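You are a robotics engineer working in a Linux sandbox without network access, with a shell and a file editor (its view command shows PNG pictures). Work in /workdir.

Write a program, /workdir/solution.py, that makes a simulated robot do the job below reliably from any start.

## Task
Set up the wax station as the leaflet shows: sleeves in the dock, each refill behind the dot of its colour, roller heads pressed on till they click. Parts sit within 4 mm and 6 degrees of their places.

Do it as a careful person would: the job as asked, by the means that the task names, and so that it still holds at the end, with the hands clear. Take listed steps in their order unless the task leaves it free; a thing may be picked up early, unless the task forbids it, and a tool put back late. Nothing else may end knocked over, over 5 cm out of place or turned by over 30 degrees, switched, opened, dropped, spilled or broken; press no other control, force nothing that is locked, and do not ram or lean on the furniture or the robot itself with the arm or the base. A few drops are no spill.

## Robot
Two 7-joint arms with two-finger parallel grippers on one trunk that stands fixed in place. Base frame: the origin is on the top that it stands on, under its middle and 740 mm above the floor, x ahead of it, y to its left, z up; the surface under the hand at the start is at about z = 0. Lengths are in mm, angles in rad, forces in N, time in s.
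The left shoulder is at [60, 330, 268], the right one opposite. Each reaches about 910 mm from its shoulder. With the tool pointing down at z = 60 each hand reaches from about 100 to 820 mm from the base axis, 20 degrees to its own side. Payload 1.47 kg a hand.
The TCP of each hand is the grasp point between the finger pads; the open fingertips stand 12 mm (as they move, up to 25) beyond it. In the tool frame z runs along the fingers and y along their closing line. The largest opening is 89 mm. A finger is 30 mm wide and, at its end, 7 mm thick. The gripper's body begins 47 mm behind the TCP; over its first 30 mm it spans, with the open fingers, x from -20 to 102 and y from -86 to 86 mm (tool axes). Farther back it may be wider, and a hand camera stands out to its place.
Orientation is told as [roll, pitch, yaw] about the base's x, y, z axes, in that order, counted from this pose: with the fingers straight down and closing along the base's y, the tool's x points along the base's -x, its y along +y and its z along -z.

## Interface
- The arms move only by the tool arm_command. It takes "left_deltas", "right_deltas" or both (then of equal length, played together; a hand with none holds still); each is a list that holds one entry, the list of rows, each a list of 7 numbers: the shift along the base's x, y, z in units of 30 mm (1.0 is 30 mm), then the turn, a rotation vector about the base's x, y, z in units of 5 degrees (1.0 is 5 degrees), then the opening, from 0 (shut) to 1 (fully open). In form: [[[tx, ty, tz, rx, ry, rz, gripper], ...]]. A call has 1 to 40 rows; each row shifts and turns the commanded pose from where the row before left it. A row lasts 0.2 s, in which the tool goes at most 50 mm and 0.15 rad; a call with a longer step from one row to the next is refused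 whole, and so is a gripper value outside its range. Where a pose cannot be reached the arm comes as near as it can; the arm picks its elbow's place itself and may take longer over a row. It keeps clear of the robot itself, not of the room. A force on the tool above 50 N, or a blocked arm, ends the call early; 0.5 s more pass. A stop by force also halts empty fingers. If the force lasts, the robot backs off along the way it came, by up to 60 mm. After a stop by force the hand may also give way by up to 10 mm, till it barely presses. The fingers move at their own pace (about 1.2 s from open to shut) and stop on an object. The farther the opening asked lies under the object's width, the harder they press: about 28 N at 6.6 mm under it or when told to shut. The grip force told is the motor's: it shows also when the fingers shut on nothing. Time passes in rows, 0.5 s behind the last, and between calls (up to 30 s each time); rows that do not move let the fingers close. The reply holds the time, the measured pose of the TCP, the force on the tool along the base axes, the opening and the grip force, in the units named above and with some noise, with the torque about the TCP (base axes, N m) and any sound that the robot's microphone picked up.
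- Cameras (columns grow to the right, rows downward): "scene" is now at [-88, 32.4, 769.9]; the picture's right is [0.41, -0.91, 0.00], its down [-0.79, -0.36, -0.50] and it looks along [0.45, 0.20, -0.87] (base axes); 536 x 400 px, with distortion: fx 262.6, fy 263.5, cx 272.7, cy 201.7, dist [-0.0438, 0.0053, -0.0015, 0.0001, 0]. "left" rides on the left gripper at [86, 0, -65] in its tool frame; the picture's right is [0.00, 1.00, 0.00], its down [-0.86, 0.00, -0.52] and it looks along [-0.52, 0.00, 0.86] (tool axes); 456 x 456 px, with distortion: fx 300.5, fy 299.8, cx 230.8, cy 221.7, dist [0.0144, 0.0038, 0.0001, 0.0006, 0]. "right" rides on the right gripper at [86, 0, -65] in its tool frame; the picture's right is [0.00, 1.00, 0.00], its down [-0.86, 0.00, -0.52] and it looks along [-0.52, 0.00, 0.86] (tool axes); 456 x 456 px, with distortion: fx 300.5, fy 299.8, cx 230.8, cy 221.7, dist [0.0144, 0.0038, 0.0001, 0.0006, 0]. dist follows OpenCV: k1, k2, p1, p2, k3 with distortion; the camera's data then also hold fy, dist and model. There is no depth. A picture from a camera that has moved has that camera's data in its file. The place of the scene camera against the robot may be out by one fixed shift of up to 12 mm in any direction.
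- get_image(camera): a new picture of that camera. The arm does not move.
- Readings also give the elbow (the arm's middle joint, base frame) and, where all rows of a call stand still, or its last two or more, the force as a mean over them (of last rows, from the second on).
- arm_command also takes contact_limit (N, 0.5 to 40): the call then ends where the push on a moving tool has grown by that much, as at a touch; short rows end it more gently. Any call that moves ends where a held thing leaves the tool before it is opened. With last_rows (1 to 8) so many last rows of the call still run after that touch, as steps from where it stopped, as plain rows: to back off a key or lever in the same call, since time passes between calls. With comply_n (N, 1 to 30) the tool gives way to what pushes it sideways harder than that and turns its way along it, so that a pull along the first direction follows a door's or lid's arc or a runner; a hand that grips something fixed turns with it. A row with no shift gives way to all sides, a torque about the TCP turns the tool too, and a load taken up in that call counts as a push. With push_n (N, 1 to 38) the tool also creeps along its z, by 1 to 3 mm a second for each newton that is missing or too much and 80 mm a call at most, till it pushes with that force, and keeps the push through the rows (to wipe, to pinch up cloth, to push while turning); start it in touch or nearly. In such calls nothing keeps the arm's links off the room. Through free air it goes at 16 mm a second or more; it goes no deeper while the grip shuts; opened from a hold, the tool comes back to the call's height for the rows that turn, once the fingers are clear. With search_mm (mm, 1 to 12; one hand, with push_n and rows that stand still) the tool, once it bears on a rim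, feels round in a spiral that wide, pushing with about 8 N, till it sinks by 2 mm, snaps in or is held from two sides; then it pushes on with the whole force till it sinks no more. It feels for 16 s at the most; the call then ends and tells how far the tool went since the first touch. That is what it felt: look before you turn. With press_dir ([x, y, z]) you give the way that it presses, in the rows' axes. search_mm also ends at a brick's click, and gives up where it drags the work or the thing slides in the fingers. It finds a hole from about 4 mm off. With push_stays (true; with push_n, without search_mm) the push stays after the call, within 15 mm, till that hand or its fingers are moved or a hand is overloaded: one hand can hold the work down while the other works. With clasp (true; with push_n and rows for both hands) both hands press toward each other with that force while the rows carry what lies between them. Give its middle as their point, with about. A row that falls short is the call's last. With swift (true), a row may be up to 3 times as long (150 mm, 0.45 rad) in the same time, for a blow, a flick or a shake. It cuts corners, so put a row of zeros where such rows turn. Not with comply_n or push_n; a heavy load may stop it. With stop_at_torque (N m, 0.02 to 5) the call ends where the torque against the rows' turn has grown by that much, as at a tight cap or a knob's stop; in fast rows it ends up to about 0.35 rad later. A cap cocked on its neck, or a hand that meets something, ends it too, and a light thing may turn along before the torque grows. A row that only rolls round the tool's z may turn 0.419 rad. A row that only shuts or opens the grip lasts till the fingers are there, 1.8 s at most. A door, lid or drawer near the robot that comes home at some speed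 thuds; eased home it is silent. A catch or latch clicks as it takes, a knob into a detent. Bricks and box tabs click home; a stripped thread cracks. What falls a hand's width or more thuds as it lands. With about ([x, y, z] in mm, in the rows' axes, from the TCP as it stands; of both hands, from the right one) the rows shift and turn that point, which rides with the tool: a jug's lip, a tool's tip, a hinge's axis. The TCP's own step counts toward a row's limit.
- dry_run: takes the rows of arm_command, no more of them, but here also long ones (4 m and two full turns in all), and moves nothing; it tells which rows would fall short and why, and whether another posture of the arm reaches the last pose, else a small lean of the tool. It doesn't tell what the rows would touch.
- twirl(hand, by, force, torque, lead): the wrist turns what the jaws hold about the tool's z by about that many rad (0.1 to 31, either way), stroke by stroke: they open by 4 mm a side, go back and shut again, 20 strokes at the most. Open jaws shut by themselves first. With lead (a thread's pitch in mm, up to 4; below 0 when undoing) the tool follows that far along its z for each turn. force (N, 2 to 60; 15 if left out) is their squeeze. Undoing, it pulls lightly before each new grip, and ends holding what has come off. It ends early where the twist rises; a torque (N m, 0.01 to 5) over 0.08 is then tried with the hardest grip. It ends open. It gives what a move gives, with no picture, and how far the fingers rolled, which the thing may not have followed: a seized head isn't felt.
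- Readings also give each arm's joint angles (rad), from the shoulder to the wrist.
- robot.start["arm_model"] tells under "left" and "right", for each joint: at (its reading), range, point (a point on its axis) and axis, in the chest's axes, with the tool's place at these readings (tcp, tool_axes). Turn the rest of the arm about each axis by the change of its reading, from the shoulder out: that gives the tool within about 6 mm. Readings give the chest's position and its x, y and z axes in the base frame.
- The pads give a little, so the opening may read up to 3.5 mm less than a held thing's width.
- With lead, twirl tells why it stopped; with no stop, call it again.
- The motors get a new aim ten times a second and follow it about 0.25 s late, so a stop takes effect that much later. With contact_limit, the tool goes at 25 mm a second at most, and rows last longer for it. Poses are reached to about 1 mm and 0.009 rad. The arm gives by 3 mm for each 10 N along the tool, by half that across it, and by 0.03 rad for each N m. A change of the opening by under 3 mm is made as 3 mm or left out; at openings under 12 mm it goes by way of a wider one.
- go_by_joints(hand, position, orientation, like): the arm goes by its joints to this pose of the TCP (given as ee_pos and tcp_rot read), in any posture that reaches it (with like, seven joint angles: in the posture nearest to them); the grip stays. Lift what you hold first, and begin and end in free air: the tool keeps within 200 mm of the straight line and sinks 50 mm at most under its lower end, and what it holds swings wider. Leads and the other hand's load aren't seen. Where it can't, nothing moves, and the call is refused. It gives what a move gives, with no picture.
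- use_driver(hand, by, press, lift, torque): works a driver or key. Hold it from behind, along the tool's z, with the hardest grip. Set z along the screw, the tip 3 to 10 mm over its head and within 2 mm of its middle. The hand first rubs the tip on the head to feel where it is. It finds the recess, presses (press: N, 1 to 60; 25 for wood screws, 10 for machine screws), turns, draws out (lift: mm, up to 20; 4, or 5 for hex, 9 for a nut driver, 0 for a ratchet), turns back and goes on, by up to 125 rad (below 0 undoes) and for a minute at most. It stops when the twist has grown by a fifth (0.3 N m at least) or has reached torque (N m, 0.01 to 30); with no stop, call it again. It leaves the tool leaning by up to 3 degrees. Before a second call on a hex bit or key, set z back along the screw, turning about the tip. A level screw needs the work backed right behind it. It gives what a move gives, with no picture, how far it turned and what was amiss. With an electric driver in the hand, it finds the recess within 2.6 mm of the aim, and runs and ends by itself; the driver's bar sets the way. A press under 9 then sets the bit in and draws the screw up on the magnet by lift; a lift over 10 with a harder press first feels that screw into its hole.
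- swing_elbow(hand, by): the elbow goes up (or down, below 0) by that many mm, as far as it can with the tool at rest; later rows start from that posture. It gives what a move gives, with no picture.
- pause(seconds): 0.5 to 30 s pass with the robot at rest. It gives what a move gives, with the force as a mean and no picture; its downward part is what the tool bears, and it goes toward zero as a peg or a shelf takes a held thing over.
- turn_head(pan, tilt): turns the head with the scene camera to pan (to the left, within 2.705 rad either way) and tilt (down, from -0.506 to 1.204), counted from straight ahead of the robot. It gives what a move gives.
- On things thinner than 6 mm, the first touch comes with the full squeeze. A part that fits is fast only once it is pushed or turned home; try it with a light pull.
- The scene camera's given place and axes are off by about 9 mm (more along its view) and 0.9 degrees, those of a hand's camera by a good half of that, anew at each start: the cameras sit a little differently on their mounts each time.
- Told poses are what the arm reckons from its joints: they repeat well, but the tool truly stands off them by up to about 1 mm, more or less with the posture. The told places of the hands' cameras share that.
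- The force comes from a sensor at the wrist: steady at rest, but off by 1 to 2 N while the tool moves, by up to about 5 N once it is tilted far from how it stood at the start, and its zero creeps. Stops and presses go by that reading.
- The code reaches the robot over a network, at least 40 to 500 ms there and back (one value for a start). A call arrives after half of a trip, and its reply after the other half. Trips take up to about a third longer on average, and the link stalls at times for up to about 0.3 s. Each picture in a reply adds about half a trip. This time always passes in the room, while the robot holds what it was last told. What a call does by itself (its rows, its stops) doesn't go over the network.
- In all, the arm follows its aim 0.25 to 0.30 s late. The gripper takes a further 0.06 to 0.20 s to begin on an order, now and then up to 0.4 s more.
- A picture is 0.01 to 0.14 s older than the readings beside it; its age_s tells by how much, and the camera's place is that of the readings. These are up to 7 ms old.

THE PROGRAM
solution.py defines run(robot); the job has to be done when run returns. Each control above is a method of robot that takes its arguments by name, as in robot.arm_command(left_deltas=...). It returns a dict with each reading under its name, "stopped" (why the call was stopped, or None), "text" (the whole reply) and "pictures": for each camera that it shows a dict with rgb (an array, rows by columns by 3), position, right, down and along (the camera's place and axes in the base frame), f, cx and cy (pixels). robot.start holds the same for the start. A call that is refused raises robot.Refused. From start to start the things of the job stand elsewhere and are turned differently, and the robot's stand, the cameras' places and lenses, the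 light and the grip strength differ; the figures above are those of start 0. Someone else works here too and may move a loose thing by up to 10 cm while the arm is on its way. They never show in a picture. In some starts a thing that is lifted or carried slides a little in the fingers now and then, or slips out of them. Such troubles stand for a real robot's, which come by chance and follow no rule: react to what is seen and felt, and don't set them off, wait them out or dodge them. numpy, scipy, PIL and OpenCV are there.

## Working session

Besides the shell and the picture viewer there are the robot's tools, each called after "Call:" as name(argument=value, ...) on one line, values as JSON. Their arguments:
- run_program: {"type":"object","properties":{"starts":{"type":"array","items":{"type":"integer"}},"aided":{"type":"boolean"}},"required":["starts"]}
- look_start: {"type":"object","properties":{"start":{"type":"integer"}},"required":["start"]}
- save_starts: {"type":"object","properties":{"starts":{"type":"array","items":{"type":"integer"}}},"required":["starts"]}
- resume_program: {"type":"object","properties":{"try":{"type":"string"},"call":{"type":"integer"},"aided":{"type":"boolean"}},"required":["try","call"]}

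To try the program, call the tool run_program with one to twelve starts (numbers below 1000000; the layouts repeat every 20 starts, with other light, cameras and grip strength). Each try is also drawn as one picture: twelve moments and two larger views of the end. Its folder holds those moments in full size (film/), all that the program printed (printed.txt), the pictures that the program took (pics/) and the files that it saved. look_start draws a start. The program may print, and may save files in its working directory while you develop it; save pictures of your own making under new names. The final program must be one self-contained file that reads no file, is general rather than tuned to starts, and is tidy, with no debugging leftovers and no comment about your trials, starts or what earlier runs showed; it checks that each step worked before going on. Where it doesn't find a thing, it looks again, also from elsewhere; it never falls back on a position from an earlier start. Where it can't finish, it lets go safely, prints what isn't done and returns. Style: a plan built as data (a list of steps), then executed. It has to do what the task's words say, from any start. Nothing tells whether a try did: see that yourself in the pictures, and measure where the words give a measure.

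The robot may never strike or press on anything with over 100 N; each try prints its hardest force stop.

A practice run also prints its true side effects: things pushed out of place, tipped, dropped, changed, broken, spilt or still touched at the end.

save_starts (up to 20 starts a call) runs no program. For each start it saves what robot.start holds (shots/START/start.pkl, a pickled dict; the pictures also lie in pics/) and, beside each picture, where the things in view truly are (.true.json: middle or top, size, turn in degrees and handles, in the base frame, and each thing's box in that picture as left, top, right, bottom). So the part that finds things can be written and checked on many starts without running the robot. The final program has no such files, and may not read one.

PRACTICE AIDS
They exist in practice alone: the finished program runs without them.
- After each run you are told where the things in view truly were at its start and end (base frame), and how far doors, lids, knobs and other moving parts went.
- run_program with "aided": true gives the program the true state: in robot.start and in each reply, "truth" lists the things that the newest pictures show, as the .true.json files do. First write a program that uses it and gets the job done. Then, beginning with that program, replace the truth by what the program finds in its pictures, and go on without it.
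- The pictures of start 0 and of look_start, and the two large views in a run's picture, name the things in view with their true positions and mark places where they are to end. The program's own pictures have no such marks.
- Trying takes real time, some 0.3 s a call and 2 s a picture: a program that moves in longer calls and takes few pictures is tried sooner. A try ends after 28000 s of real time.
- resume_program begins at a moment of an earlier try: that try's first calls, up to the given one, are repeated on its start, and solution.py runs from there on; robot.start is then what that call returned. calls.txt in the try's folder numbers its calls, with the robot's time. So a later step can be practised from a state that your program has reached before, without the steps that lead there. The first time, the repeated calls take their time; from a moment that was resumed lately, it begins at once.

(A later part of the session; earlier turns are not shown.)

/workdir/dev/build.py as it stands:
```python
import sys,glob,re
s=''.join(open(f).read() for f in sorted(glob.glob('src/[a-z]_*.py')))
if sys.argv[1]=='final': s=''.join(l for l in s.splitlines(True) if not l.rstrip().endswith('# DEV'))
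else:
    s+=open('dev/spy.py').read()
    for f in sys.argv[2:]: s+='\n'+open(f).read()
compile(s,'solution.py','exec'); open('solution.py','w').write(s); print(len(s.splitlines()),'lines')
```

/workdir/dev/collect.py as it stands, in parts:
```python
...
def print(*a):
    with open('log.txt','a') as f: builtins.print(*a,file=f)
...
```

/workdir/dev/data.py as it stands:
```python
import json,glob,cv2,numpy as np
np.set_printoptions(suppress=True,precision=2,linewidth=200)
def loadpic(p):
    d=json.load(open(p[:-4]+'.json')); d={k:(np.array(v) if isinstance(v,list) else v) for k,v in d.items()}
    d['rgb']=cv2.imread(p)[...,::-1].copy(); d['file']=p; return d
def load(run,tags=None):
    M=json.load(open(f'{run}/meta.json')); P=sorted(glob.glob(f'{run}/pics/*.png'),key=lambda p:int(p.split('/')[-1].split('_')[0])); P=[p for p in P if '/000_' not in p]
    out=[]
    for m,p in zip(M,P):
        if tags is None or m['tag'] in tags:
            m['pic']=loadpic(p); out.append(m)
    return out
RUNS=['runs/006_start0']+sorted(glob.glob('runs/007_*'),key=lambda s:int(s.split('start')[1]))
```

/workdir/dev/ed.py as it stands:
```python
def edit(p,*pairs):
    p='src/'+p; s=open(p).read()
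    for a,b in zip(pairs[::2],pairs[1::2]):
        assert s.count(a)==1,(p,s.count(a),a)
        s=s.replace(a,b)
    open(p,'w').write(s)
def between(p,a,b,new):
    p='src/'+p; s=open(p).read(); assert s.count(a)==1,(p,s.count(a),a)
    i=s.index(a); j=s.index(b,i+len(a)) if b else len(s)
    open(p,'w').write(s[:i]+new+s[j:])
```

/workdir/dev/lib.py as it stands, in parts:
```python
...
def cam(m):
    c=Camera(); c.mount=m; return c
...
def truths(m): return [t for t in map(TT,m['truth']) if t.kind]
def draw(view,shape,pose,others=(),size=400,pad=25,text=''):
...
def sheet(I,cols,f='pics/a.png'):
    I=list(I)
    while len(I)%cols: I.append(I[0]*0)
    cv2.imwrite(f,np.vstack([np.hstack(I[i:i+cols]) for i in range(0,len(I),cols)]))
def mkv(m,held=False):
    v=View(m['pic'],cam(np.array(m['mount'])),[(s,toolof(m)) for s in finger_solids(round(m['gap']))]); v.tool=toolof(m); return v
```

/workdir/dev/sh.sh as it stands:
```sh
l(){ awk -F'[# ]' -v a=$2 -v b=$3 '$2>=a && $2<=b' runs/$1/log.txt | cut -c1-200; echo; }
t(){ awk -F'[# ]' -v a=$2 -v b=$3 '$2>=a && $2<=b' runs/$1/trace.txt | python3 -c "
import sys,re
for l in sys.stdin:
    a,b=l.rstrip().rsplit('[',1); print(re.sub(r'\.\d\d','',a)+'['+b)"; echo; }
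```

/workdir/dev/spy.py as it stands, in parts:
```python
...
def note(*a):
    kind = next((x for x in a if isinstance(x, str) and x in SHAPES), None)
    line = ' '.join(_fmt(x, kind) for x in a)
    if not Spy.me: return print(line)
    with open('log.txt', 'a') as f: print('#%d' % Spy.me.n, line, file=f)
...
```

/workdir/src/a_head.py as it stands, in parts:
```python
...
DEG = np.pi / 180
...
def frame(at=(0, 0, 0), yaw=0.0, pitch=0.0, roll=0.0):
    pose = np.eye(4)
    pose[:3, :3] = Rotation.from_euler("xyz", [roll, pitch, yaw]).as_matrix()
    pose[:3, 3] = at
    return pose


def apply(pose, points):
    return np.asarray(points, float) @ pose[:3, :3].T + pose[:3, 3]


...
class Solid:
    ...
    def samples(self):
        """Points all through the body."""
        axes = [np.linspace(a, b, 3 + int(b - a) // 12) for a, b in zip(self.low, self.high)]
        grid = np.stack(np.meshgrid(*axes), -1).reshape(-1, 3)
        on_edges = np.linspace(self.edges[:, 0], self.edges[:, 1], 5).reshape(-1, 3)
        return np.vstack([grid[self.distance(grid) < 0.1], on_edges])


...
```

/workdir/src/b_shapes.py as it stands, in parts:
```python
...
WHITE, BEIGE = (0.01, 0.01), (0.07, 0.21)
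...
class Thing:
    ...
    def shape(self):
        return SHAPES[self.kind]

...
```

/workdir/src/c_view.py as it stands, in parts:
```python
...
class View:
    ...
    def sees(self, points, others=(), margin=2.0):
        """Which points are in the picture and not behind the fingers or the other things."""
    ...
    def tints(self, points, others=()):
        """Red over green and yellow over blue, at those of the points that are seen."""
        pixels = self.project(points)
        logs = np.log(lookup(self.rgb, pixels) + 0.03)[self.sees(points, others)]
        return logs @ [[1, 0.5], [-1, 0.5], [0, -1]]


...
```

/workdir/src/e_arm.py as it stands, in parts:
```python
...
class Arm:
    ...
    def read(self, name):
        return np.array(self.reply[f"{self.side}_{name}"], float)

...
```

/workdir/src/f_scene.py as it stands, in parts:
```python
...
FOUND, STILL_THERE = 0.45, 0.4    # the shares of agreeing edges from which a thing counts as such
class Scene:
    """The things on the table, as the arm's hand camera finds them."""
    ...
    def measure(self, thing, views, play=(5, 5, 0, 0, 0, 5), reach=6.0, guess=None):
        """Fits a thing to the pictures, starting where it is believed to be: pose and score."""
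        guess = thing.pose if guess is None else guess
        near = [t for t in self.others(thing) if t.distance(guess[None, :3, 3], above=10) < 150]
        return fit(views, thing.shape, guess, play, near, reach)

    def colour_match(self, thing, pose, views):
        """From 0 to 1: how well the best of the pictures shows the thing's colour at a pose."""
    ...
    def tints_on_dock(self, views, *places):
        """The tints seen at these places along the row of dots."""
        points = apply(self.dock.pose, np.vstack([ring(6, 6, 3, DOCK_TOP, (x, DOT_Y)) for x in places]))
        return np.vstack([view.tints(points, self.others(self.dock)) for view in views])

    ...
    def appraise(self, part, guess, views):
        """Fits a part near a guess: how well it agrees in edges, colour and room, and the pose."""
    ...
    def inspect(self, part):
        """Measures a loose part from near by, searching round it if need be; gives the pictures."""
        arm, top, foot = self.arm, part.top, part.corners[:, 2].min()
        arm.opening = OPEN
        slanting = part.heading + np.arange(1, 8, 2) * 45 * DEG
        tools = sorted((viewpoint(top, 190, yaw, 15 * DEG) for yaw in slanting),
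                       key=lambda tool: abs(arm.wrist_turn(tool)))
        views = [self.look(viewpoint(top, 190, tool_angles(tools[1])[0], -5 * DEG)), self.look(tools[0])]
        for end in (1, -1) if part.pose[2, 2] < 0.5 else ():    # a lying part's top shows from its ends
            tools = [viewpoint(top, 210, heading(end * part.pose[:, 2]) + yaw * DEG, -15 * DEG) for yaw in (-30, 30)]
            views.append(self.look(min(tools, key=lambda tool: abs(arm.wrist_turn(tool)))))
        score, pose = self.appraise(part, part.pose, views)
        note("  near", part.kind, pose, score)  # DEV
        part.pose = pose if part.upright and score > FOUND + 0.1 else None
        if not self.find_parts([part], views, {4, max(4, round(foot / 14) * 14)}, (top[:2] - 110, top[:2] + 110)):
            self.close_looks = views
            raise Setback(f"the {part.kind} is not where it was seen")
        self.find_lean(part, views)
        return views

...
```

```bash
cd /workdir && python3 dev/sum.py 029 | grep -E "^029|^    |large"; . dev/sh.sh; l 029_start113 250 500 | grep -v large | cut -c1-170
```

```text
029_start112
    #66 SETBACK sleeve in bay 2 it slipped out of the fingers
    #167 SETBACK refill in bay 2 it slipped out of the fingers
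    #211 STANDUP left refill <413 -75 14 y24 t90> 49 [114 -0 8]
    #222 SETDOWN <200 56 12 y-10 t90> [79 0 0] [100 259 555]
    #235 STANDUP left refill <200 57 10 y-9 t90> 49 [80 -35 0]
    #258 SETDOWN <190 -51 -0 y-29 t0> [59 55 -0] [98 290 560]
029_start113
    #262 SETBACK head in bay 3 it slipped out of the fingers
    #285 STANDUP left head <167 -50 29 y168 t171> 25 [175 -34 -11]
    #314 SETDOWN <204 -100 25 y31 t90> [0 54 0] [353 303 307]
    #326 UNWIND [260 129 360] [2 0 -2 2 0 1 -2]
    #338 STANDUP left head <204 -100 25 y-72 t90> 25 [1 -15 -0]
    #350 SETBACK head in bay 3 it slipped out of the fingers
    #374 SETBACK head in bay 3 the head is not where it was seen
    #404 SETBACK head in bay 3 the head is not where it was seen
    #424 SETBACK head in bay 3 the head is not where it was seen
    #448 SETBACK head in bay 3 the head is not where it was seen
    #468 SETBACK head in bay 3 the head is not where it was seen
    #492 SETBACK head in bay 3 the head is not where it was seen
029_start114
029_start115
029_start116
029_start117
029_start118
029_start119
029_start120
    #117 SETBACK refill in bay 1 it slipped out of the fingers
    #191 SETBACK refill in bay 3 it slipped out of the fingers
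029_start121
    #265 SETBACK head in bay 3 it slipped out of the fingers
    #289 STANDUP left head <301 -214 35 y85 t169> 51 [-3 -29 -0]
    #312 SETDOWN <227 12 17 y149 t110> [59 29 -0] [107 275 557]
    #333 STANDUP left head <227 12 18 y-30 t112> 51 [58 -37 0]
    #357 SETDOWN <193 -44 4 y-30 t25> [59 50 -0] [85 204 537]
029_start122
029_start123
    #68 SETBACK sleeve in bay 2 it slipped out of the fingers
    #320 UNWIND [259 130 359] [2 0 -2 2 0 1 -2]
large board 28 0.74 0.75 0.85 0.93
large dock 12 0.75 0.76 0.80 0.87
large leaflet 28 0.47 0.54 0.73 0.85
large rack 28 0.62 0.62 0.69 0.77
#253   near head <295.3 -141.5 5.1 y-77.5 t0>(err 0.3 0.5 -0.9 y0.5) 0.74
#253   lean head <295.8 -141.9 5.0 y-77.7 t2>(err 0.4 0.4 -1.0 y0.3) 1.80 0.03
#256   hover head <295.5 -141.6 5.4 y-77.6 t0>(err 0.5 0.4 -0.6 y0.4) 0.84
#256   grasp head <295.4 -141.5 5.0 y-77.6 t0>(err 0.4 0.5 -1.0 y0.4) 25 41 0.28 [0.00 -0.00 27.39]
#260   gripped head 24.90 0.05 0.75
#262     ! ['heard: thud', 'stopped in row 8 (left hand): the held thing left the tool; the commanded pose is now the measured one'] [315.90 16.80 233.00] 0.00
#262 SETBACK head in bay 3 it slipped out of the fingers
#274 found head <167.8 -50.4 30.2 y168.1 t173>(err -0.1 0.3 0.3 y0.1) 0.66
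#274 STEP head in bay 3
#282   near head <167.6 -50.6 29.5 y168.5 t171>(err 0.1 0.8 -0.3 y0.5) 0.71
#282 found head <167.6 -50.6 29.5 y168.5 t171>(err 0.1 0.8 -0.3 y0.5) 0.71
#282   lean head <167.6 -50.6 29.5 y168.5 t170>(err 0.1 0.9 -0.3 y0.5) 170.20 0.01
#285   STANDUP left head <167.6 -50.6 29.5 y168.5 t171>(err 0.1 0.8 -0.3 y0.5) 25 [175.10 -34.60 -11.51]
#293   hover head <167.4 -50.8 29.7 y168.6 t171>(err -0.1 0.7 -0.0 y0.6) 0.68
#293   grasp head <167.5 -50.6 29.6 y168.4 t170>(err 0.1 0.8 -0.2 y0.4) 25 41 6.53 [-6.02 0.00 15.79]
#297   gripped head 24.90 -0.38 0.63
#314   SETDOWN <204.7 -100.2 25.7 y31.1 t90> [0.40 54.89 0.11] [353.90 303.90 307.00]
#326   UNWIND [260.40 129.90 360.20] [2.90 0.88 -2.56 2.20 0.45 1.72 -2.90]
#335   near head <204.5 -100.1 25.7 y-75.0 t90>(err 0.5 0.5 -0.4 y-76.0) 0.57
#335 found head <204.5 -100.1 25.7 y-72.4 t90>(err 0.5 0.5 -0.4 y-73.4) 0.57
#335   lean head <204.6 -100.2 25.7 y-47.2 t90>(err 0.6 0.6 -0.4 y-48.2) 90.36 0.01
#338   STANDUP left head <204.5 -100.1 25.7 y-72.4 t90>(err 0.5 0.5 -0.4 y-73.4) 25 [1.44 -15.14 -0.51]
#340   hover head <206.6 -100.4 25.1 y-73.6 t90>(err 2.6 0.5 -0.9 y-74.6) 0.69
#340   grasp head <204.8 -100.3 26.2 y-73.0 t90>(err 0.8 0.5 0.2 y-74.0) 25 41 4.95 [-10.14 -0.00 19.11]
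#344   gripped head 24.90 0.24 0.76
#350     ! ['heard: thud', 'stopped in row 5 (left hand): the held thing left the tool; the commanded pose is now the measured one'] [193.50 -129.80 240.40] 0.00
#350 SETBACK head in bay 3 it slipped out of the fingers
#362 found head <31.4 -232.8 18.7 y162.2 t112>(err 0.4 -0.5 1.0 y0.2) 0.65
#362 STEP head in bay 3
#374   near head <31.5 -232.5 16.9 y161.7 t110>(err 0.8 -0.1 -0.2 y-0.3) 0.22
#374 SETBACK head in bay 3 the head is not where it was seen
#396 found head <507.8 316.8 79.6 y72.8 t169>(err 171.5 100.0 -88.1 y-12.2) 0.45
#396 STEP head in bay 3
#404   near head <509.2 316.4 76.0 y71.2 t167>(err 172.6 98.0 -91.6 y-13.8) 0.27
#404 SETBACK head in bay 3 the head is not where it was seen
#416 found head <351.2 -99.3 70.7 y-15.0 t91>(err 22.4 -223.3 -82.6 y81.0) 0.45
#416 STEP head in bay 3
#424   near head <349.8 -98.2 72.1 y-63.8 t92>(err 20.8 -222.2 -81.4 y32.2) 0.17
#424 SETBACK head in bay 3 the head is not where it was seen
#436 found head <67.8 -219.1 73.9 y-20.3 t172>(err 31.0 1.1 47.1 y-2.3) 0.62
#436 STEP head in bay 3
#448   near head <67.7 -218.9 74.7 y-16.2 t171>(err 30.7 1.4 47.9 y1.8) 0.06
#448 SETBACK head in bay 3 the head is not where it was seen
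#460 found head <341.8 -211.2 43.7 y89.9 t104>(err 321.3 7.8 28.1 y-72.1) 0.45
#460 STEP head in bay 3
#468   near head <342.5 -213.9 38.1 y88.6 t109>(err 321.7 4.7 21.1 y-73.4) 0.01
#468 SETBACK head in bay 3 the head is not where it was seen
#480 found head <32.9 -232.9 21.5 y162.6 t114>(err 1.7 -0.7 3.4 y0.6) 0.59
#480 STEP head in bay 3
#492   near head <31.3 -232.7 17.3 y161.8 t110>(err 0.6 -0.3 0.1 y-0.2) 0.20
#492 SETBACK head in bay 3 the head is not where it was seen
```

View /workdir/runs/029_start113/film.png

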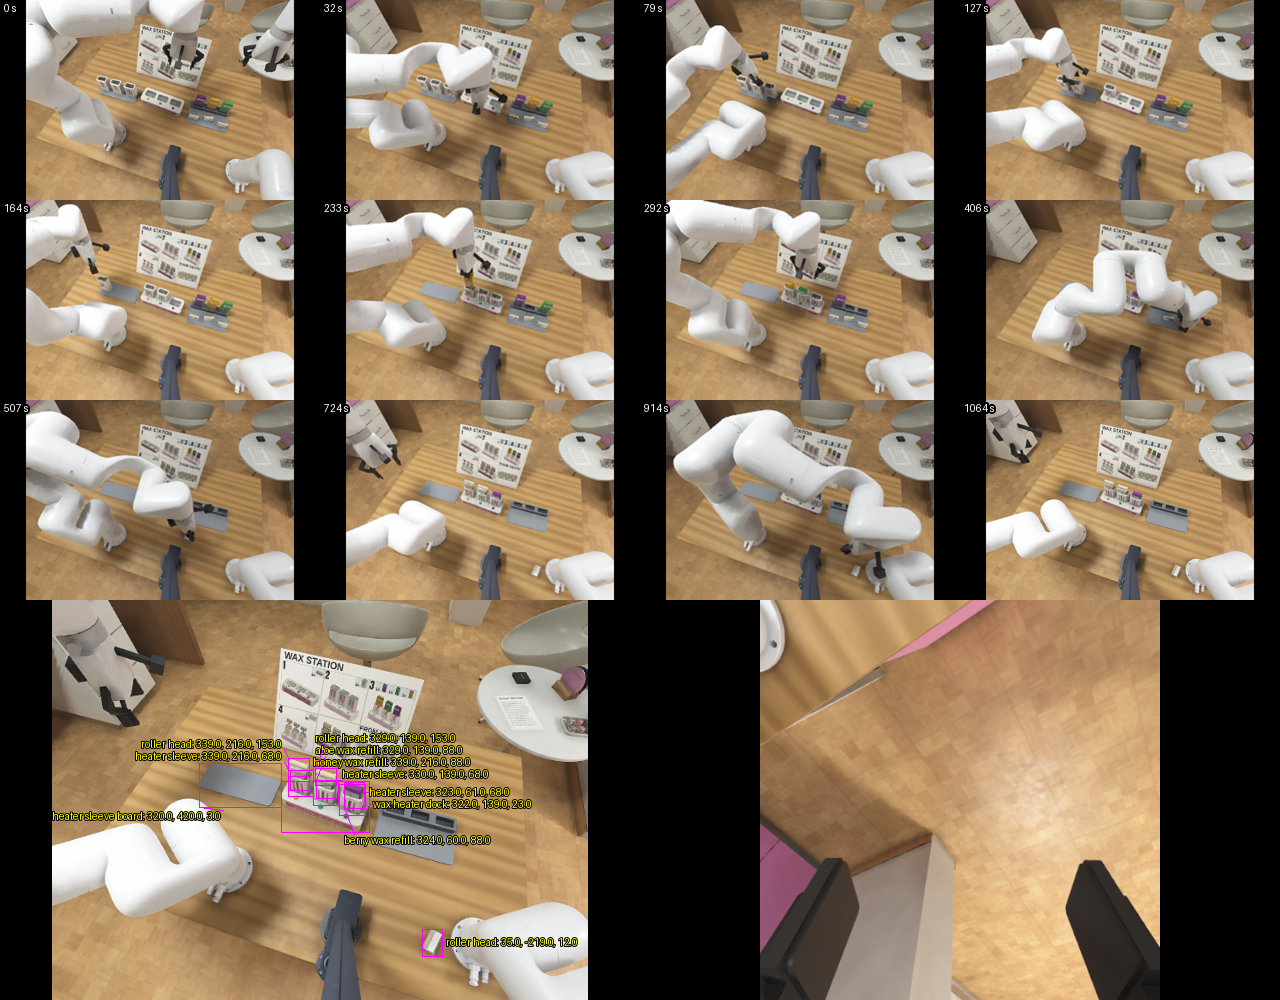

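```bash
cd /workdir && . dev/sh.sh; t 029_start113 285 376 | cut -c1-180; cat > dev/t18.py <<'E'
exec(open('dev/lib.py').read()); exec(open('dev/spy.py').read())
run='runs/029_start113'; M=[m for m in load(run) if 362<m['n']<=374]
class A: held=None; camera=cam(np.array(M[-1]['mount']))
S=Scene(A()); V=[mkv(m) for m in M]
for v in V: v.camera=A.camera
M0=load(run)[:13]; V0=[mkv(m) for m in M0]
for v in V0: v.camera=A.camera
S.dock.pose=[t for m in M0 for t in truths(m) if t.kind=='dock'][0].pose
A.camera.white=np.median(S.tints_on_dock(V0,-39,39),0); print(A.camera.white)
p=Thing('head',WHITE); S.parts=[p]; I=[]
true=frame((31.5,-232.5,16.9),161.7*DEG,0,110*DEG)
for m,v in zip(M,V):
    body=apply(true,p.shape.solids[0].samples())
    print(m['n'],S.appraise(p,true,[v])[0],S.measure(p,[v],guess=true)[1],S.colour_match(p,true,[v]),v.sees(body).mean(),v.tints(apply(true,[[0,0,23],[0,12,8]]))-A.camera.white); I.append(draw(v,p.shape,true,size=300,text=str(m['n'])))
I+=[cv2.resize(m['pic']['rgb'][...,::-1],(300,300)) for m in M]
sheet(I,4)
E
python3 dev/t18.py
```

```text
#286 523.2 left 2 {} [200 2 215] [0 -15 -123] [0 0 -1] 40 [41 417 551] [1.25 -0.47 -0.19 2.57 0.18 0.92 1.97]
#287 524.3 left 2 {} [200 1 219] [0 -15 -123] [0 0 -1] 40 [39 417 552] [1.24 -0.48 -0.18 2.56 0.18 0.93 1.97]
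#288 525.9 left 4 {} [202 -21 218] [-4 -21 -143] [0 0 -1] 40 [70 366 562] [1.35 -0.28 -0.35 2.37 0.33 1.10 1.48]
#289 527.4 left 4 {} [204 -43 219] [-7 -27 -164] [1 0 -2] 40 [89 289 561] [1.38 -0.01 -0.41 2.09 0.41 1.38 1.06]
#290 528.9 left 4 {} [206 -65 219] [-11 -34 174] [1 -0 -1] 40 [108 208 534] [1.33 0.28 -0.36 1.75 0.41 1.69 0.74]
#291 530.0 left 2 {} [206 -67 215] [-11 -34 175] [1 -0 -1] 40 [109 206 535] [1.33 0.29 -0.36 1.75 0.41 1.68 0.74]
#292 531.7 left 5 {} [207 -66 76] [-11 -34 175] [2 -0 -1] 40 [117 157 503] [1.35 0.49 -0.36 1.90 0.49 1.39 0.59]
#294 533.1 left 2 {} [200 -64 70] [-11 -34 175] [2 -0 -1] 40 [115 159 505] [1.36 0.48 -0.35 1.93 0.49 1.36 0.60]
#295 535.5 left 8 {'contact_limit': 6} [180 -54 39] [-11 -34 175] [1 -0 -1] 40 [108 152 502] [1.41 0.50 -0.36 2.01 0.54 1.26 0.58]
#296 537.0 left 1 {} [180 -55 39] [-11 -34 175] [1 -0 -1] 24 [108 152 502] [1.41 0.50 -0.36 2.01 0.54 1.26 0.58]
#298 540.5 left 13 {} [180 -55 215] [-11 -33 174] [2 -0 -1] 24 [97 227 545] [1.39 0.20 -0.36 1.86 0.39 1.63 0.78]
#301 542.5 left 2 {} [180 -54 214] [-11 -33 174] [2 -0 -1] 24 [97 227 545] [1.39 0.20 -0.36 1.86 0.39 1.63 0.78]
#302 543.6 left 2 {} [181 -54 251] [-11 -33 174] [1 -0 -1] 24 [97 236 548] [1.38 0.17 -0.36 1.80 0.38 1.72 0.81]
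#303 545.5 left 6 {} [186 -62 250] [-9 -19 145] [1 -1 -0] 24 [80 251 554] [1.47 0.10 -0.25 1.82 0.07 1.58 0.57]
#304 547.4 left 6 {} [191 -69 250] [-7 -4 116] [0 -0 -0] 24 [70 309 565] [1.51 -0.10 -0.19 2.08 -0.14 1.27 0.26]
#305 549.3 left 6 {} [197 -76 250] [-5 10 87] [-0 -0 -0] 24 [80 374 561] [1.62 -0.32 -0.34 2.34 -0.18 0.90 -0.22]
#306 551.3 left 6 {} [203 -84 250] [-4 25 58] [-0 0 -1] 24 [114 401 552] [1.84 -0.42 -0.68 2.43 0.09 0.72 -1.01]
#307 553.2 left 6 {} [208 -91 250] [-2 39 29] [0 1 -2] 24 [158 359 548] [2.33 -0.35 -1.30 2.20 0.41 1.05 -1.79]
#308 555.1 left 6 {} [215 -99 250] [0 55 0] [2 0 -2] 24 [283 297 462] [3.06 -0.79 -1.86 1.70 0.14 1.55 -1.93]
#309 556.0 left 0 swing_elbow [214 -99 250] [0 55 0] [2 0 -2] 24 [282 298 463] [3.06 -0.79 -1.86 1.70 0.14 1.55 -1.93]
#310 557.1 left 2 {} [214 -100 214] [0 55 0] [2 0 -3] 24 [295 298 447] [3.06 -0.86 -1.87 1.75 0.07 1.49 -1.93]
#311 558.2 left 0 swing_elbow [214 -100 214] [0 55 0] [2 0 -3] 24 [295 298 447] [3.07 -0.86 -1.87 1.75 0.07 1.49 -1.93]
#312 559.9 left 5 {} [214 -100 64] [0 54 0] [2 0 -3] 24 [349 302 333] [3.06 -1.29 -1.90 1.80 -0.35 1.30 -1.84]
#313 560.9 left 0 swing_elbow [214 -100 64] [0 54 0] [1 0 -3] 24 [349 302 333] [3.06 -1.29 -1.90 1.80 -0.35 1.31 -1.84]
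#314 564.8 left 16 {'contact_limit': 4} [214 -100 39] [0 54 0] [1 0 -1] 24 [353 303 307] [3.06 -1.38 -1.90 1.78 -0.44 1.30 -1.82]
#315 566.1 left 1 {} [214 -100 39] [0 54 0] [2 0 -2] 41 [353 303 307] [3.06 -1.38 -1.90 1.78 -0.43 1.30 -1.82]
#316 567.9 left 5 {} [255 -100 67] [0 54 0] [1 0 -2] 41 [353 303 310] [3.06 -1.38 -1.85 1.66 -0.42 1.44 -1.83]
#317 569.8 left 5 {} [255 -99 215] [-0 54 -0] [1 0 -3] 41 [340 311 364] [3.02 -1.23 -1.64 1.61 -0.28 1.61 -1.70]
#318 571.0 left 0 swing_elbow [255 -99 214] [-0 54 -0] [1 0 -3] 41 [319 300 411] [3.06 -1.02 -1.81 1.61 -0.08 1.57 -1.86]
#319 573.3 left 4 {} [254 -100 319] [-0 54 0] [2 0 -3] 41 [318 300 413] [3.05 -1.04 -1.59 1.45 -0.09 1.74 -1.65]
#320 574.3 left 0 swing_elbow [254 -100 319] [-0 54 0] [2 0 -3] 41 [318 300 413] [3.05 -1.04 -1.59 1.45 -0.09 1.74 -1.65]
#321 576.7 left 4 {} [259 -23 334] [0 36 0] [1 0 -2] 41 [275 372 469] [2.71 -0.85 -1.38 1.71 -0.20 1.74 -1.70]
#322 578.5 left 0 swing_elbow [258 -23 334] [0 36 0] [1 0 -2] 41 [133 296 554] [3.01 -0.13 -2.16 1.70 0.37 1.80 -2.26]
#323 580.1 left 4 {} [259 53 346] [-0 18 0] [0 -0 -1] 41 [-32 254 541] [2.79 0.51 -2.29 1.96 0.52 1.83 -2.69]
#324 581.6 left 4 {} [260 130 360] [-0 0 0] [0 -0 -0] 41 [-126 255 488] [2.90 0.88 -2.56 2.20 0.45 1.72 -2.91]
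#325 582.7 left 2 {} [260 129 360] [-0 0 0] [0 -0 -0] 41 [-126 255 488] [2.90 0.88 -2.56 2.20 0.45 1.72 -2.91]
#326 583.8 left 2 {} [260 129 360] [-0 0 0] [0 -0 -0] 41 [-126 254 488] [2.90 0.88 -2.56 2.20 0.45 1.72 -2.90]
#327 589.0 left 0 go_by_joints [260 129 360] [0 0 89] [0 -0 -0] 41 [-126 248 484] [-0.27 -0.90 0.60 2.20 0.46 1.73 -1.36]
#328 591.9 left 11 {} [179 -110 214] [-0 -4 45] [0 -0 -0] 88 [-90 214 496] [-0.38 -0.69 1.45 2.03 0.63 1.30 -1.52]
#330 596.9 left 20 {} [159 -70 215] [-0 14 135] [-0 -0 -0] 88 [-197 256 396] [-0.10 -1.19 1.15 2.38 1.06 1.31 -0.21]
#332 600.0 left 10 {} [229 -122 215] [-0 -15 150] [1 -0 -0] 88 [-34 125 462] [-0.91 -0.84 1.61 1.71 0.86 1.71 0.07]
#334 605.8 left 24 {} [151 -123 215] [0 -14 30] [0 -1 0] 88 [-66 233 518] [-0.32 -0.53 1.60 1.98 0.30 1.22 -1.46]
#339 613.1 left 12 {} [177 -99 87] [-0 -15 1] [0 -1 -0] 40 [-35 224 530] [-0.48 -0.41 1.88 2.37 0.23 0.62 -1.87]
#341 614.5 left 2 {} [180 -100 78] [-0 -15 0] [0 -1 0] 40 [-34 218 527] [-0.53 -0.43 1.93 2.37 0.25 0.59 -1.89]
#342 616.8 left 8 {'contact_limit': 6} [189 -100 42] [-0 -15 0] [0 -0 0] 40 [-35 190 512] [-0.70 -0.50 2.11 2.37 0.35 0.49 -1.96]
#343 618.7 left 1 {} [189 -99 42] [-0 -15 1] [0 -0 -0] 24 [-35 191 512] [-0.70 -0.49 2.10 2.38 0.35 0.48 -1.96]
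#345 622.3 left 13 {} [190 -100 214] [-0 -15 0] [0 -0 -0] 24 [-38 280 545] [0.01 -0.39 1.28 2.22 0.15 0.96 -1.92]
#348 624.0 left 2 {} [190 -100 214] [-0 -15 0] [0 -0 -0] 24 [-37 279 545] [0.01 -0.39 1.28 2.22 0.15 0.96 -1.92]
#349 625.2 left 2 {} [190 -100 240] [-0 -15 0] [0 -0 -0] 24 [-40 286 544] [0.05 -0.40 1.22 2.17 0.15 1.03 -1.94]
#350 626.6 left 5 {} [193 -129 240] [-0 6 13] [0 0 -1] 0 [43 259 557] [-0.53 -0.15 1.71 1.97 0.28 1.17 -1.83]
#351 628.1 right 4 {} [259 -560 339] [0 0 -119] [0 0 1] 88 [-129 -469 451] [0.48 -1.03 -0.74 2.19 -0.63 1.79 -1.16]
#352 629.8 left 5 {} [193 -129 330] [-0 6 13] [0 0 -1] 0 [42 267 557] [-0.36 -0.14 1.51 1.75 0.26 1.42 -1.80]
#353 633.4 left 14 {} [310 -166 334] [0 24 90] [-0 0 -1] 88 [7 232 544] [-0.59 -0.37 1.42 1.86 0.74 1.09 -0.97]
#355 635.9 left 8 {} [309 25 333] [0 25 90] [-0 0 -1] 88 [-90 271 518] [-0.18 -0.71 0.64 2.30 0.83 1.35 -1.36]
#357 638.6 left 8 {} [310 214 333] [0 25 90] [-0 0 -1] 88 [-109 278 506] [-0.24 -0.81 0.19 2.44 0.57 1.57 -1.71]
#359 641.1 left 8 {} [310 404 333] [0 25 90] [-0 1 -1] 88 [-55 295 541] [-0.38 -0.59 -0.18 2.28 0.28 1.67 -2.10]
#361 643.7 left 8 {} [309 594 333] [0 25 90] [-0 0 -1] 88 [59 359 564] [-0.43 -0.11 -0.52 1.84 0.20 1.76 -2.50]
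#363 661.7 left 30 {} [41 -153 229] [-0 -2 33] [0 0 -0] 88 [73 258 556] [0.81 0.09 0.84 1.96 -0.11 1.15 -0.87]
#364 663.1 left 9 {} [39 -160 288] [-0 -2 32] [0 0 -1] 88 [72 258 557] [0.82 0.09 0.85 1.79 -0.11 1.32 -0.87]
#366 664.6 left 14 {} [34 -165 273] [-0 1 50] [0 0 -1] 88 [69 262 558] [0.81 0.07 0.83 1.86 -0.04 1.22 -0.61]
#367 668.0 left 16 {} [19 -181 287] [-0 13 108] [0 0 -1] 88 [41 292 563] [0.81 -0.07 0.86 1.98 -0.06 1.00 0.46]
#369 669.2 left 6 {} [19 -181 287] [-0 13 108] [0 0 -1] 88 [41 292 563] [0.81 -0.07 0.86 1.98 -0.06 1.00 0.45]
#370 670.4 left 8 {} [19 -181 287] [-0 13 108] [-0 0 -1] 88 [41 292 563] [0.81 -0.07 0.86 1.98 -0.06 1.00 0.45]
#372 671.6 left 18 {} [19 -181 287] [-0 13 108] [-0 0 -1] 88 [41 292 563] [0.81 -0.07 0.86 1.98 -0.06 1.00 0.45]
#373 672.7 left 20 {} [19 -181 287] [-0 13 108] [0 0 -1] 88 [41 292 563] [0.81 -0.07 0.86 1.98 -0.06 1.00 0.45]
#375 677.0 right 5 {} [259 -560 339] [0 0 -119] [0 0 1] 88 [-129 -469 451] [0.48 -1.03 -0.74 2.19 -0.63 1.79 -1.16]
#376 678.3 left 3 {} [18 -180 330] [-0 13 108] [0 0 -1] 88 [38 296 563] [0.81 -0.09 0.85 1.87 -0.03 1.12 0.43]

[0.01 0.04]
365 0.7073856269022352 0.8095886953167657 0.983813024170214 1.0 [[0.05 0.16]
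 [0.01 0.03]]
368 0.0015805284008305357 0.02414598188254752 0.07230153879677771 1.0 [[-0.   -0.01]
 [-0.   -0.01]]
371 0.0017942521816931662 0.029049534716899254 0.06992002710822233 1.0 [[-0.   -0.01]
 [ 0.   -0.01]]
374 0.0015737868222816247 0.022523825642766074 0.06923845794108822 1.0 [[-0.   -0.01]
 [ 0.   -0.01]]
```

View /workdir/pics/a.png

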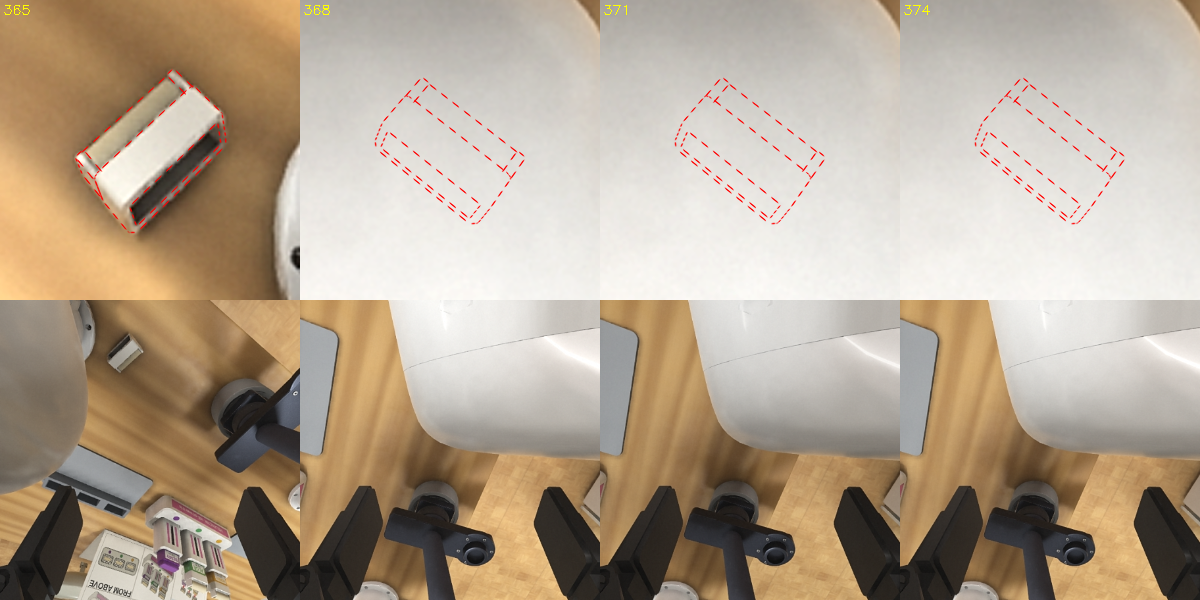

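```bash
cd /workdir && cat dev/mkres.py; cat dev/res.py; sed -n '348,353p' runs/029_start113/calls.txt | cut -c1-200
```

```text
# mkres.py run call -> dev/_res.py
exec(open('dev/lib.py').read()); exec(open('dev/spy.py').read())
run,call='runs/'+sys.argv[1],int(sys.argv[2]); M=[m for m in load(run) if m['n']<=call and m['cam']=='left']
class A: held=None; camera=cam(np.array(M[-1]['mount']))
S=Scene(A()); S.dock.pose=[t for m in M for t in truths(m) if t.kind=='dock'][-1].pose
V=[mkv(m) for m in M[:13]]
for v in V: v.camera=A.camera
S.dock.pose=S.measure(S.dock,V)[0]; white=np.median(S.tints_on_dock(V,-39,39),0); dots=[]
for x in BAY_X:
    seen=S.tints_on_dock(V,x)-white; dots.append(np.median(seen[norm(seen)>=np.median(norm(seen))],0).tolist())
seated=[]
for kind,z in (('sleeve',18),('refill',30),('head',138)):
    for x in BAY_X:
        c=apply(S.dock.pose,(x,BAY_Y,z)); T=[t.pose.tolist() for m in M for t in truths(m) if t.kind==kind and norm(t.pose[:3,3]-c)<4]
        seated.append(T[-1] if T else None)
print([s is not None for s in seated])
open('dev/_res.py','w').write('RESUME='+repr(dict(mount=M[-1]['mount'],white=white.tolist(),dock=S.dock.pose.tolist(),dots=dots,seated=seated))+'\n'+open('dev/res.py').read())
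# resume: rebuilds what the program knew (seated parts from the truth of the given run)
def run(robot):
    robot = Spy(robot); worker = Worker(robot); robot.worker = worker; S = worker.scene; R = RESUME
    worker.left.wrist_zero, worker.right.wrist_zero = 168 * DEG, -171 * DEG
    for a in (worker.left, worker.right): a.aim = a.coordinates(a.tool)
    c = worker.left.camera; c.mount[:] = R['mount']; c.white = np.array(R['white']); c.calibrated = True
    S.dock.pose = np.array(R['dock']); S.dots = [tuple(d) for d in R['dots']]
    for d in S.dots: S.parts += [Thing("sleeve", WHITE), Thing("refill", d), Thing("head", WHITE)]
    plan = make_plan()
    for step, pose in zip(plan, R['seated']):
        if pose is not None:
            p = step.part = S.parts[3 * step.bay + list(HANDLING).index(step.kind)]; p.pose = np.array(pose); p.seated = True
    for step in plan:
        reason = not step.part and worker.do(step)
        if reason: print(f"Not done: {step}, because {reason}.")
    worker.withdraw()
348 624.0 s arm_command
349 625.2 s arm_command
350 626.6 s arm_command
351 628.1 s arm_command
352 629.8 s arm_command
353 633.4 s arm_command
```

```bash
cd /workdir && cat > /tmp/e.py <<'E'
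exec(open('dev/ed.py').read())
edit('f_scene.py',
'''        score, pose = self.appraise(part, part.pose, views)
        note("  near"''','''        scores = [self.appraise(part, part.pose, [view])[0] for view in views]
        note("  singly", np.array(scores))  # DEV
        if max(scores) > FOUND:    # pictures that show nothing of it have something in their way
            views = [view for view in views if self.measure(part, [view])[1] > max(scores) / 3]
        score, pose = self.appraise(part, part.pose, views)
        note("  near"''')
E
python3 /tmp/e.py && python3 dev/mkres.py 029_start113 350 && sed -i 's/^    for a in (worker.left, worker.right): a.aim = a.coordinates(a.tool)/    for a in (worker.left, worker.right): a.aim = a.coordinates(a.tool); a.first_posture = np.array([1.075, -0.496, -0.412, 2.107, -0.192, 1.497, -2.417])/' dev/res.py dev/_res.py && python3 dev/build.py dev dev/_res.py
```

```text
[True, True, True, True, True, True, True, True, False]
1487 lines
```

Call:
resume_program(try="029_start113", call=350, aided=true)

```text
start 113: the program ran to its end; ended at 1341 s after 266 calls; force stops 0; side effects: none; picture: runs/030_start113/film.png
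truly, at the start (base frame, mm): wax heater dock middle [322.0, 139.0, 23.0], turned -96.0 degrees; heater sleeve middle [320.0, 508.0, 56.0], turned -90.0 degrees; honey wax refill middle [360.0, -140.0, 66.0], turned -90.0 degrees; heater sleeve middle [320.0, 420.0, 56.0], turned -90.0 degrees; aloe wax refill middle [360.0, -212.0, 66.0], turned -90.0 degrees; heater sleeve middle [320.0, 332.0, 56.0], turned -90.0 degrees; berry wax refill middle [360.0, -68.0, 66.0], turned -90.0 degrees; roller head middle [280.0, -60.0, 21.0], turned -90.0 degrees; roller head middle [295.0, -142.0, 21.0], turned -78.0 degrees; roller head middle [280.0, -220.0, 21.0], turned -90.0 degrees; wax station leaflet middle [588.0, 165.0, 133.0], turned -92.0 degrees; wax refill board middle [320.0, -140.0, 15.0], turned -90.0 degrees
truly, at the end (base frame, mm): wax heater dock middle [322.0, 139.0, 23.0], turned -96.0 degrees; heater sleeve middle [323.0, 61.0, 68.0], turned 84.0 degrees; honey wax refill middle [339.0, 216.0, 88.0], turned -96.0 degrees; heater sleeve middle [330.0, 139.0, 68.0], turned -96.0 degrees; aloe wax refill middle [329.0, 139.0, 88.0], turned -96.0 degrees; heater sleeve middle [339.0, 216.0, 68.0], turned -96.0 degrees; berry wax refill middle [324.0, 60.0, 88.0], turned -96.0 degrees; roller head middle [339.0, 216.0, 153.0], turned -95.0 degrees; roller head middle [35.0, -219.0, 12.0], turned -18.0 degrees; roller head middle [329.0, 139.0, 153.0], turned -96.0 degrees; heater sleeve board middle [320.0, 420.0, 3.0], turned -90.0 degrees
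Not done: head in bay 3, because the head was not found.
```

```bash
cd /workdir && . dev/sh.sh; l 030_start113 0 300 | grep -v large | cut -c1-170; t 030_start113 12 80 | cut -c1-180
```

```text
#12 found head <31.2 -233.0 18.4 y162.5 t113>(err 0.1 -0.7 0.6 y0.5) 0.66
#12 STEP head in bay 3
#24   singly [0.70 0.00 0.01 0.01]
#24   near head <31.4 -232.8 16.8 y161.9 t110>(err 0.8 -0.4 -0.3 y-0.1) 0.70
#24 found head <31.3 -232.8 17.0 y161.9 t110>(err 0.8 -0.4 -0.0 y-0.1) 0.70
#24   lean head <31.6 -232.8 16.3 y161.9 t110>(err 1.0 -0.4 -0.8 y-0.1) 109.75 0.00
#29 SETBACK head in bay 3 the left arm does not get out of the way
#43 found head <356.2 -62.8 60.8 y89.9 t172>(err 28.9 -202.9 -107.1 y5.9) 0.53
#43 STEP head in bay 3
#51   singly [0.29 0.49 0.32 0.17]
#51   near head <359.5 -64.2 63.5 y88.5 t171>(err 32.2 -204.8 -104.3 y4.5) 0.24
#51 SETBACK head in bay 3 the head is not where it was seen
#73 found head <31.4 -232.4 18.2 y162.1 t111>(err 0.5 -0.1 0.7 y0.1) 0.66
#73 STEP head in bay 3
#85   singly [0.00 0.00 0.00 0.00]
#85   near head <30.9 -232.6 17.6 y161.9 t112>(err 0.1 -0.3 0.1 y-0.1) 0.00
#85 SETBACK head in bay 3 the head is not where it was seen
#107 found head <507.3 314.4 79.1 y76.8 t167>(err 171.6 99.5 -88.5 y-8.2) 0.54
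#107 STEP head in bay 3
#115   singly [0.00 0.34 0.41 0.00]
#115   near head <510.8 316.7 78.7 y79.7 t170>(err 173.7 102.5 -89.1 y-5.3) 0.25
#115 SETBACK head in bay 3 the head is not where it was seen
#127 found head <351.5 -99.2 71.1 y-22.5 t92>(err 22.2 -223.3 -82.4 y73.5) 0.52
#127 STEP head in bay 3
#135   singly [0.30 0.15 0.23 0.17]
#135   near head <348.5 -97.9 72.8 y-107.1 t93>(err 20.5 -221.9 -80.9 y-11.1) 0.18
#135 SETBACK head in bay 3 the head is not where it was seen
#147 found head <35.2 -232.7 26.3 y161.3 t116>(err 4.5 -0.9 7.7 y-0.7) 0.59
#147 STEP head in bay 3
#159   singly [0.49 0.00 0.00 0.00]
#159   near head <33.1 -234.0 24.7 y162.0 t112>(err 2.1 -1.7 7.0 y-0.0) 0.49
#159 found head <30.8 -232.8 17.8 y161.6 t110>(err 0.4 -0.5 0.6 y-0.4) 0.66
#159   lean head <31.4 -232.9 16.3 y161.7 t110>(err 0.7 -0.5 -0.8 y-0.3) 110.22 0.00
#179 calib 14 0.16 [-0.87 -2.58 1.58 -0.68 0.51 0.09 -0.11 -1.17 0.16]
#179 calib 14 0.16 [-0.89 -2.54 1.57 -0.68 0.51 0.10 0.00 -0.00 0.00]
#179 calib 14 0.16 [-0.88 -2.55 1.58 -0.68 0.51 0.10 0.00 -0.00 -0.00]
#189   singly [0.26 0.69 0.00 0.74]
#189   near head <30.0 -233.4 17.7 y162.3 t111>(err -0.6 -1.1 0.3 y0.3) 0.60
#189 found head <30.0 -233.4 17.7 y162.3 t111>(err -0.6 -1.1 0.3 y0.3) 0.60
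#189   lean head <30.0 -233.3 17.8 y162.4 t111>(err -0.7 -1.1 0.4 y0.4) 111.39 0.00
#196 SETBACK head in bay 3 neither hand can get at the head
#208 found head <35.5 -232.6 26.6 y161.8 t117>(err 4.6 -0.8 7.9 y-0.2) 0.62
#208 STEP head in bay 3
#220   singly [0.00 0.00 0.00 0.00]
#220   near head <34.9 -232.6 27.2 y157.8 t120>(err 4.8 -1.6 7.7 y-4.2) 0.00
#220 SETBACK head in bay 3 the head is not where it was seen
#254 STEP head in bay 3
#259   CHECK head <325.7 59.8 134.0 y-96.4 t0>(err -3.3 -79.2 -4.0 y-0.4) [1.70 -0.22 -3.99] 0.27 0.00
#263   CHECK head <322.2 60.8 137.0 y-96.1 t0>(err -6.8 -78.2 -1.0 y-0.1) [-1.82 0.76 -1.03] 0.31 0.00
#263 SETBACK head in bay 3 the head was not found

#13 661.4 left 30 {} [41 -153 229] [-0 -2 33] [0 -0 -0] 88 [74 257 557] [0.81 0.09 0.84 1.96 -0.11 1.15 -0.85]
#14 662.7 left 9 {} [39 -160 288] [-0 -2 33] [0 0 -0] 88 [72 260 557] [0.81 0.08 0.85 1.80 -0.10 1.31 -0.88]
#16 664.4 left 14 {} [34 -165 274] [0 1 50] [0 0 -1] 88 [72 261 557] [0.81 0.08 0.83 1.85 -0.05 1.23 -0.61]
#17 667.5 left 16 {} [19 -180 286] [-0 13 108] [0 0 -1] 88 [41 291 563] [0.81 -0.06 0.86 1.98 -0.06 1.00 0.46]
#19 669.0 left 14 {} [13 -196 274] [0 7 96] [-0 0 -1] 88 [74 256 556] [0.83 0.10 0.88 1.86 -0.13 1.08 0.28]
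#20 669.9 left 13 {} [14 -196 283] [0 7 96] [0 0 -1] 88 [72 256 556] [0.82 0.10 0.88 1.84 -0.12 1.11 0.28]
#22 671.1 left 22 {} [13 -196 283] [0 7 96] [0 0 -1] 88 [73 256 556] [0.82 0.10 0.88 1.84 -0.12 1.11 0.28]
#23 672.1 left 24 {} [13 -196 284] [0 7 96] [0 0 -1] 88 [72 257 556] [0.82 0.10 0.88 1.84 -0.12 1.11 0.28]
#28 676.5 left 26 {} [13 -196 284] [0 7 96] [0 0 -1] 88 [72 257 556] [0.82 0.10 0.88 1.84 -0.12 1.11 0.28]
#29 677.4 left 30 {} [13 -196 284] [0 7 96] [0 0 -1] 88 [72 257 556] [0.82 0.10 0.88 1.84 -0.12 1.11 0.28]
#30 679.1 right 5 {} [260 -560 339] [0 0 -119] [0 0 1] 88 [-128 -468 451] [0.48 -1.03 -0.74 2.19 -0.63 1.79 -1.16]
#31 680.0 left 3 {} [13 -196 284] [0 7 96] [0 0 -1] 88 [72 257 556] [0.82 0.10 0.88 1.84 -0.12 1.11 0.28]
#32 681.2 left 4 {} [13 -196 284] [0 7 96] [0 0 -1] 88 [72 257 556] [0.82 0.10 0.88 1.84 -0.12 1.11 0.28]
#33 682.2 left 9 {} [13 -196 284] [0 7 96] [0 0 -1] 88 [72 257 556] [0.82 0.10 0.88 1.84 -0.12 1.11 0.28]
#34 683.1 left 10 {} [13 -196 284] [0 7 96] [0 0 -1] 88 [72 257 556] [0.82 0.10 0.88 1.84 -0.12 1.11 0.28]
#36 686.6 left 13 {} [310 24 332] [-0 24 89] [-0 1 -1] 88 [-21 394 546] [0.69 -0.53 0.03 2.35 0.39 1.06 -1.00]
#38 689.2 left 8 {} [309 214 333] [-0 24 89] [-0 0 -1] 88 [-96 438 497] [0.52 -0.86 -0.29 2.48 0.19 1.36 -1.29]
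#40 691.8 left 8 {} [309 404 333] [-0 24 89] [-0 0 -1] 88 [-104 439 490] [0.41 -0.86 -0.69 2.30 -0.07 1.60 -1.64]
#42 694.4 left 8 {} [309 594 333] [0 25 90] [-0 0 -1] 88 [-41 470 510] [0.65 -0.66 -1.23 1.84 -0.22 1.76 -2.01]
#44 726.2 left 21 {} [352 -70 215] [0 -4 45] [0 -0 -0] 88 [106 260 553] [0.98 0.11 -0.01 1.94 -0.09 1.11 -1.34]
#46 731.1 left 20 {} [326 -33 215] [-0 14 134] [0 0 -0] 88 [52 339 565] [0.94 -0.22 0.02 2.39 -0.06 0.71 0.21]
#48 736.9 left 24 {} [321 -61 215] [-0 -15 -3] [0 -0 -0] 88 [73 303 563] [1.04 -0.08 0.02 2.21 -0.28 0.88 -1.96]
#50 742.7 left 24 {} [373 -97 214] [-0 -15 116] [1 -0 -1] 88 [149 184 511] [1.07 0.44 -0.14 1.47 0.01 1.49 -0.18]
#52 747.9 right 5 {} [259 -559 339] [-0 -0 -120] [0 0 1] 88 [-127 -468 453] [0.48 -1.03 -0.74 2.19 -0.63 1.79 -1.16]
#53 749.8 left 6 {} [372 -97 330] [-0 -15 116] [1 -0 -0] 88 [155 180 507] [1.04 0.46 -0.13 1.10 0.01 1.84 -0.19]
#54 752.7 left 11 {} [309 -165 332] [-0 24 89] [-0 1 -1] 88 [83 292 562] [1.07 -0.03 -0.04 1.91 0.27 0.90 -0.67]
#56 755.3 left 8 {} [310 24 333] [0 25 90] [-0 1 -1] 88 [11 428 545] [1.00 -0.55 -0.23 2.35 0.22 1.02 -0.87]
#58 757.8 left 8 {} [310 213 332] [0 25 89] [-0 1 -1] 88 [-69 494 479] [0.79 -0.94 -0.46 2.48 0.02 1.34 -1.11]
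#60 760.5 left 8 {} [309 404 333] [0 24 90] [-0 1 -1] 88 [-100 503 450] [0.67 -1.03 -0.79 2.29 -0.23 1.65 -1.43]
#62 763.1 left 8 {} [310 594 333] [0 24 90] [-0 1 -1] 88 [-57 530 453] [0.83 -0.95 -1.16 1.81 -0.43 1.86 -1.77]
#64 795.2 left 6 {} [210 538 293] [-0 14 70] [0 1 -1] 88 [-150 495 398] [0.52 -1.23 -0.86 2.26 -0.59 1.94 -1.98]
#66 798.0 left 9 {} [210 347 293] [-0 15 70] [0 1 -1] 88 [-160 483 396] [0.52 -1.28 -0.48 2.59 -0.20 1.78 -1.60]
#68 800.7 left 9 {} [210 158 293] [0 15 70] [0 1 -1] 88 [-94 487 468] [0.77 -1.01 -0.11 2.63 0.15 1.42 -1.23]
#70 803.4 left 8 {} [210 -32 293] [-0 15 70] [0 1 -1] 88 [2 386 555] [0.89 -0.45 0.16 2.33 0.30 1.10 -1.00]
#72 806.0 left 8 {} [210 -221 293] [-0 15 70] [0 1 -1] 88 [103 242 548] [0.94 0.16 0.33 1.73 0.12 1.05 -0.70]
#74 827.4 left 12 {} [103 -225 252] [0 4 46] [0 0 -1] 88 [97 212 538] [1.08 0.26 0.44 1.68 -0.06 1.17 -0.80]
#75 828.7 left 8 {} [84 -226 286] [0 2 42] [0 0 -1] 88 [93 206 537] [1.12 0.28 0.47 1.56 -0.10 1.31 -0.81]
#77 829.8 left 14 {} [84 -226 285] [0 2 42] [0 0 -1] 88 [93 206 537] [1.12 0.28 0.47 1.56 -0.10 1.31 -0.80]
#78 831.0 left 16 {} [82 -225 288] [-0 2 44] [0 0 -1] 88 [91 208 538] [1.12 0.27 0.47 1.56 -0.10 1.31 -0.77]
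#80 832.1 left 11 {} [82 -225 287] [0 2 44] [0 0 -1] 88 [93 208 538] [1.12 0.27 0.47 1.56 -0.10 1.31 -0.77]
```

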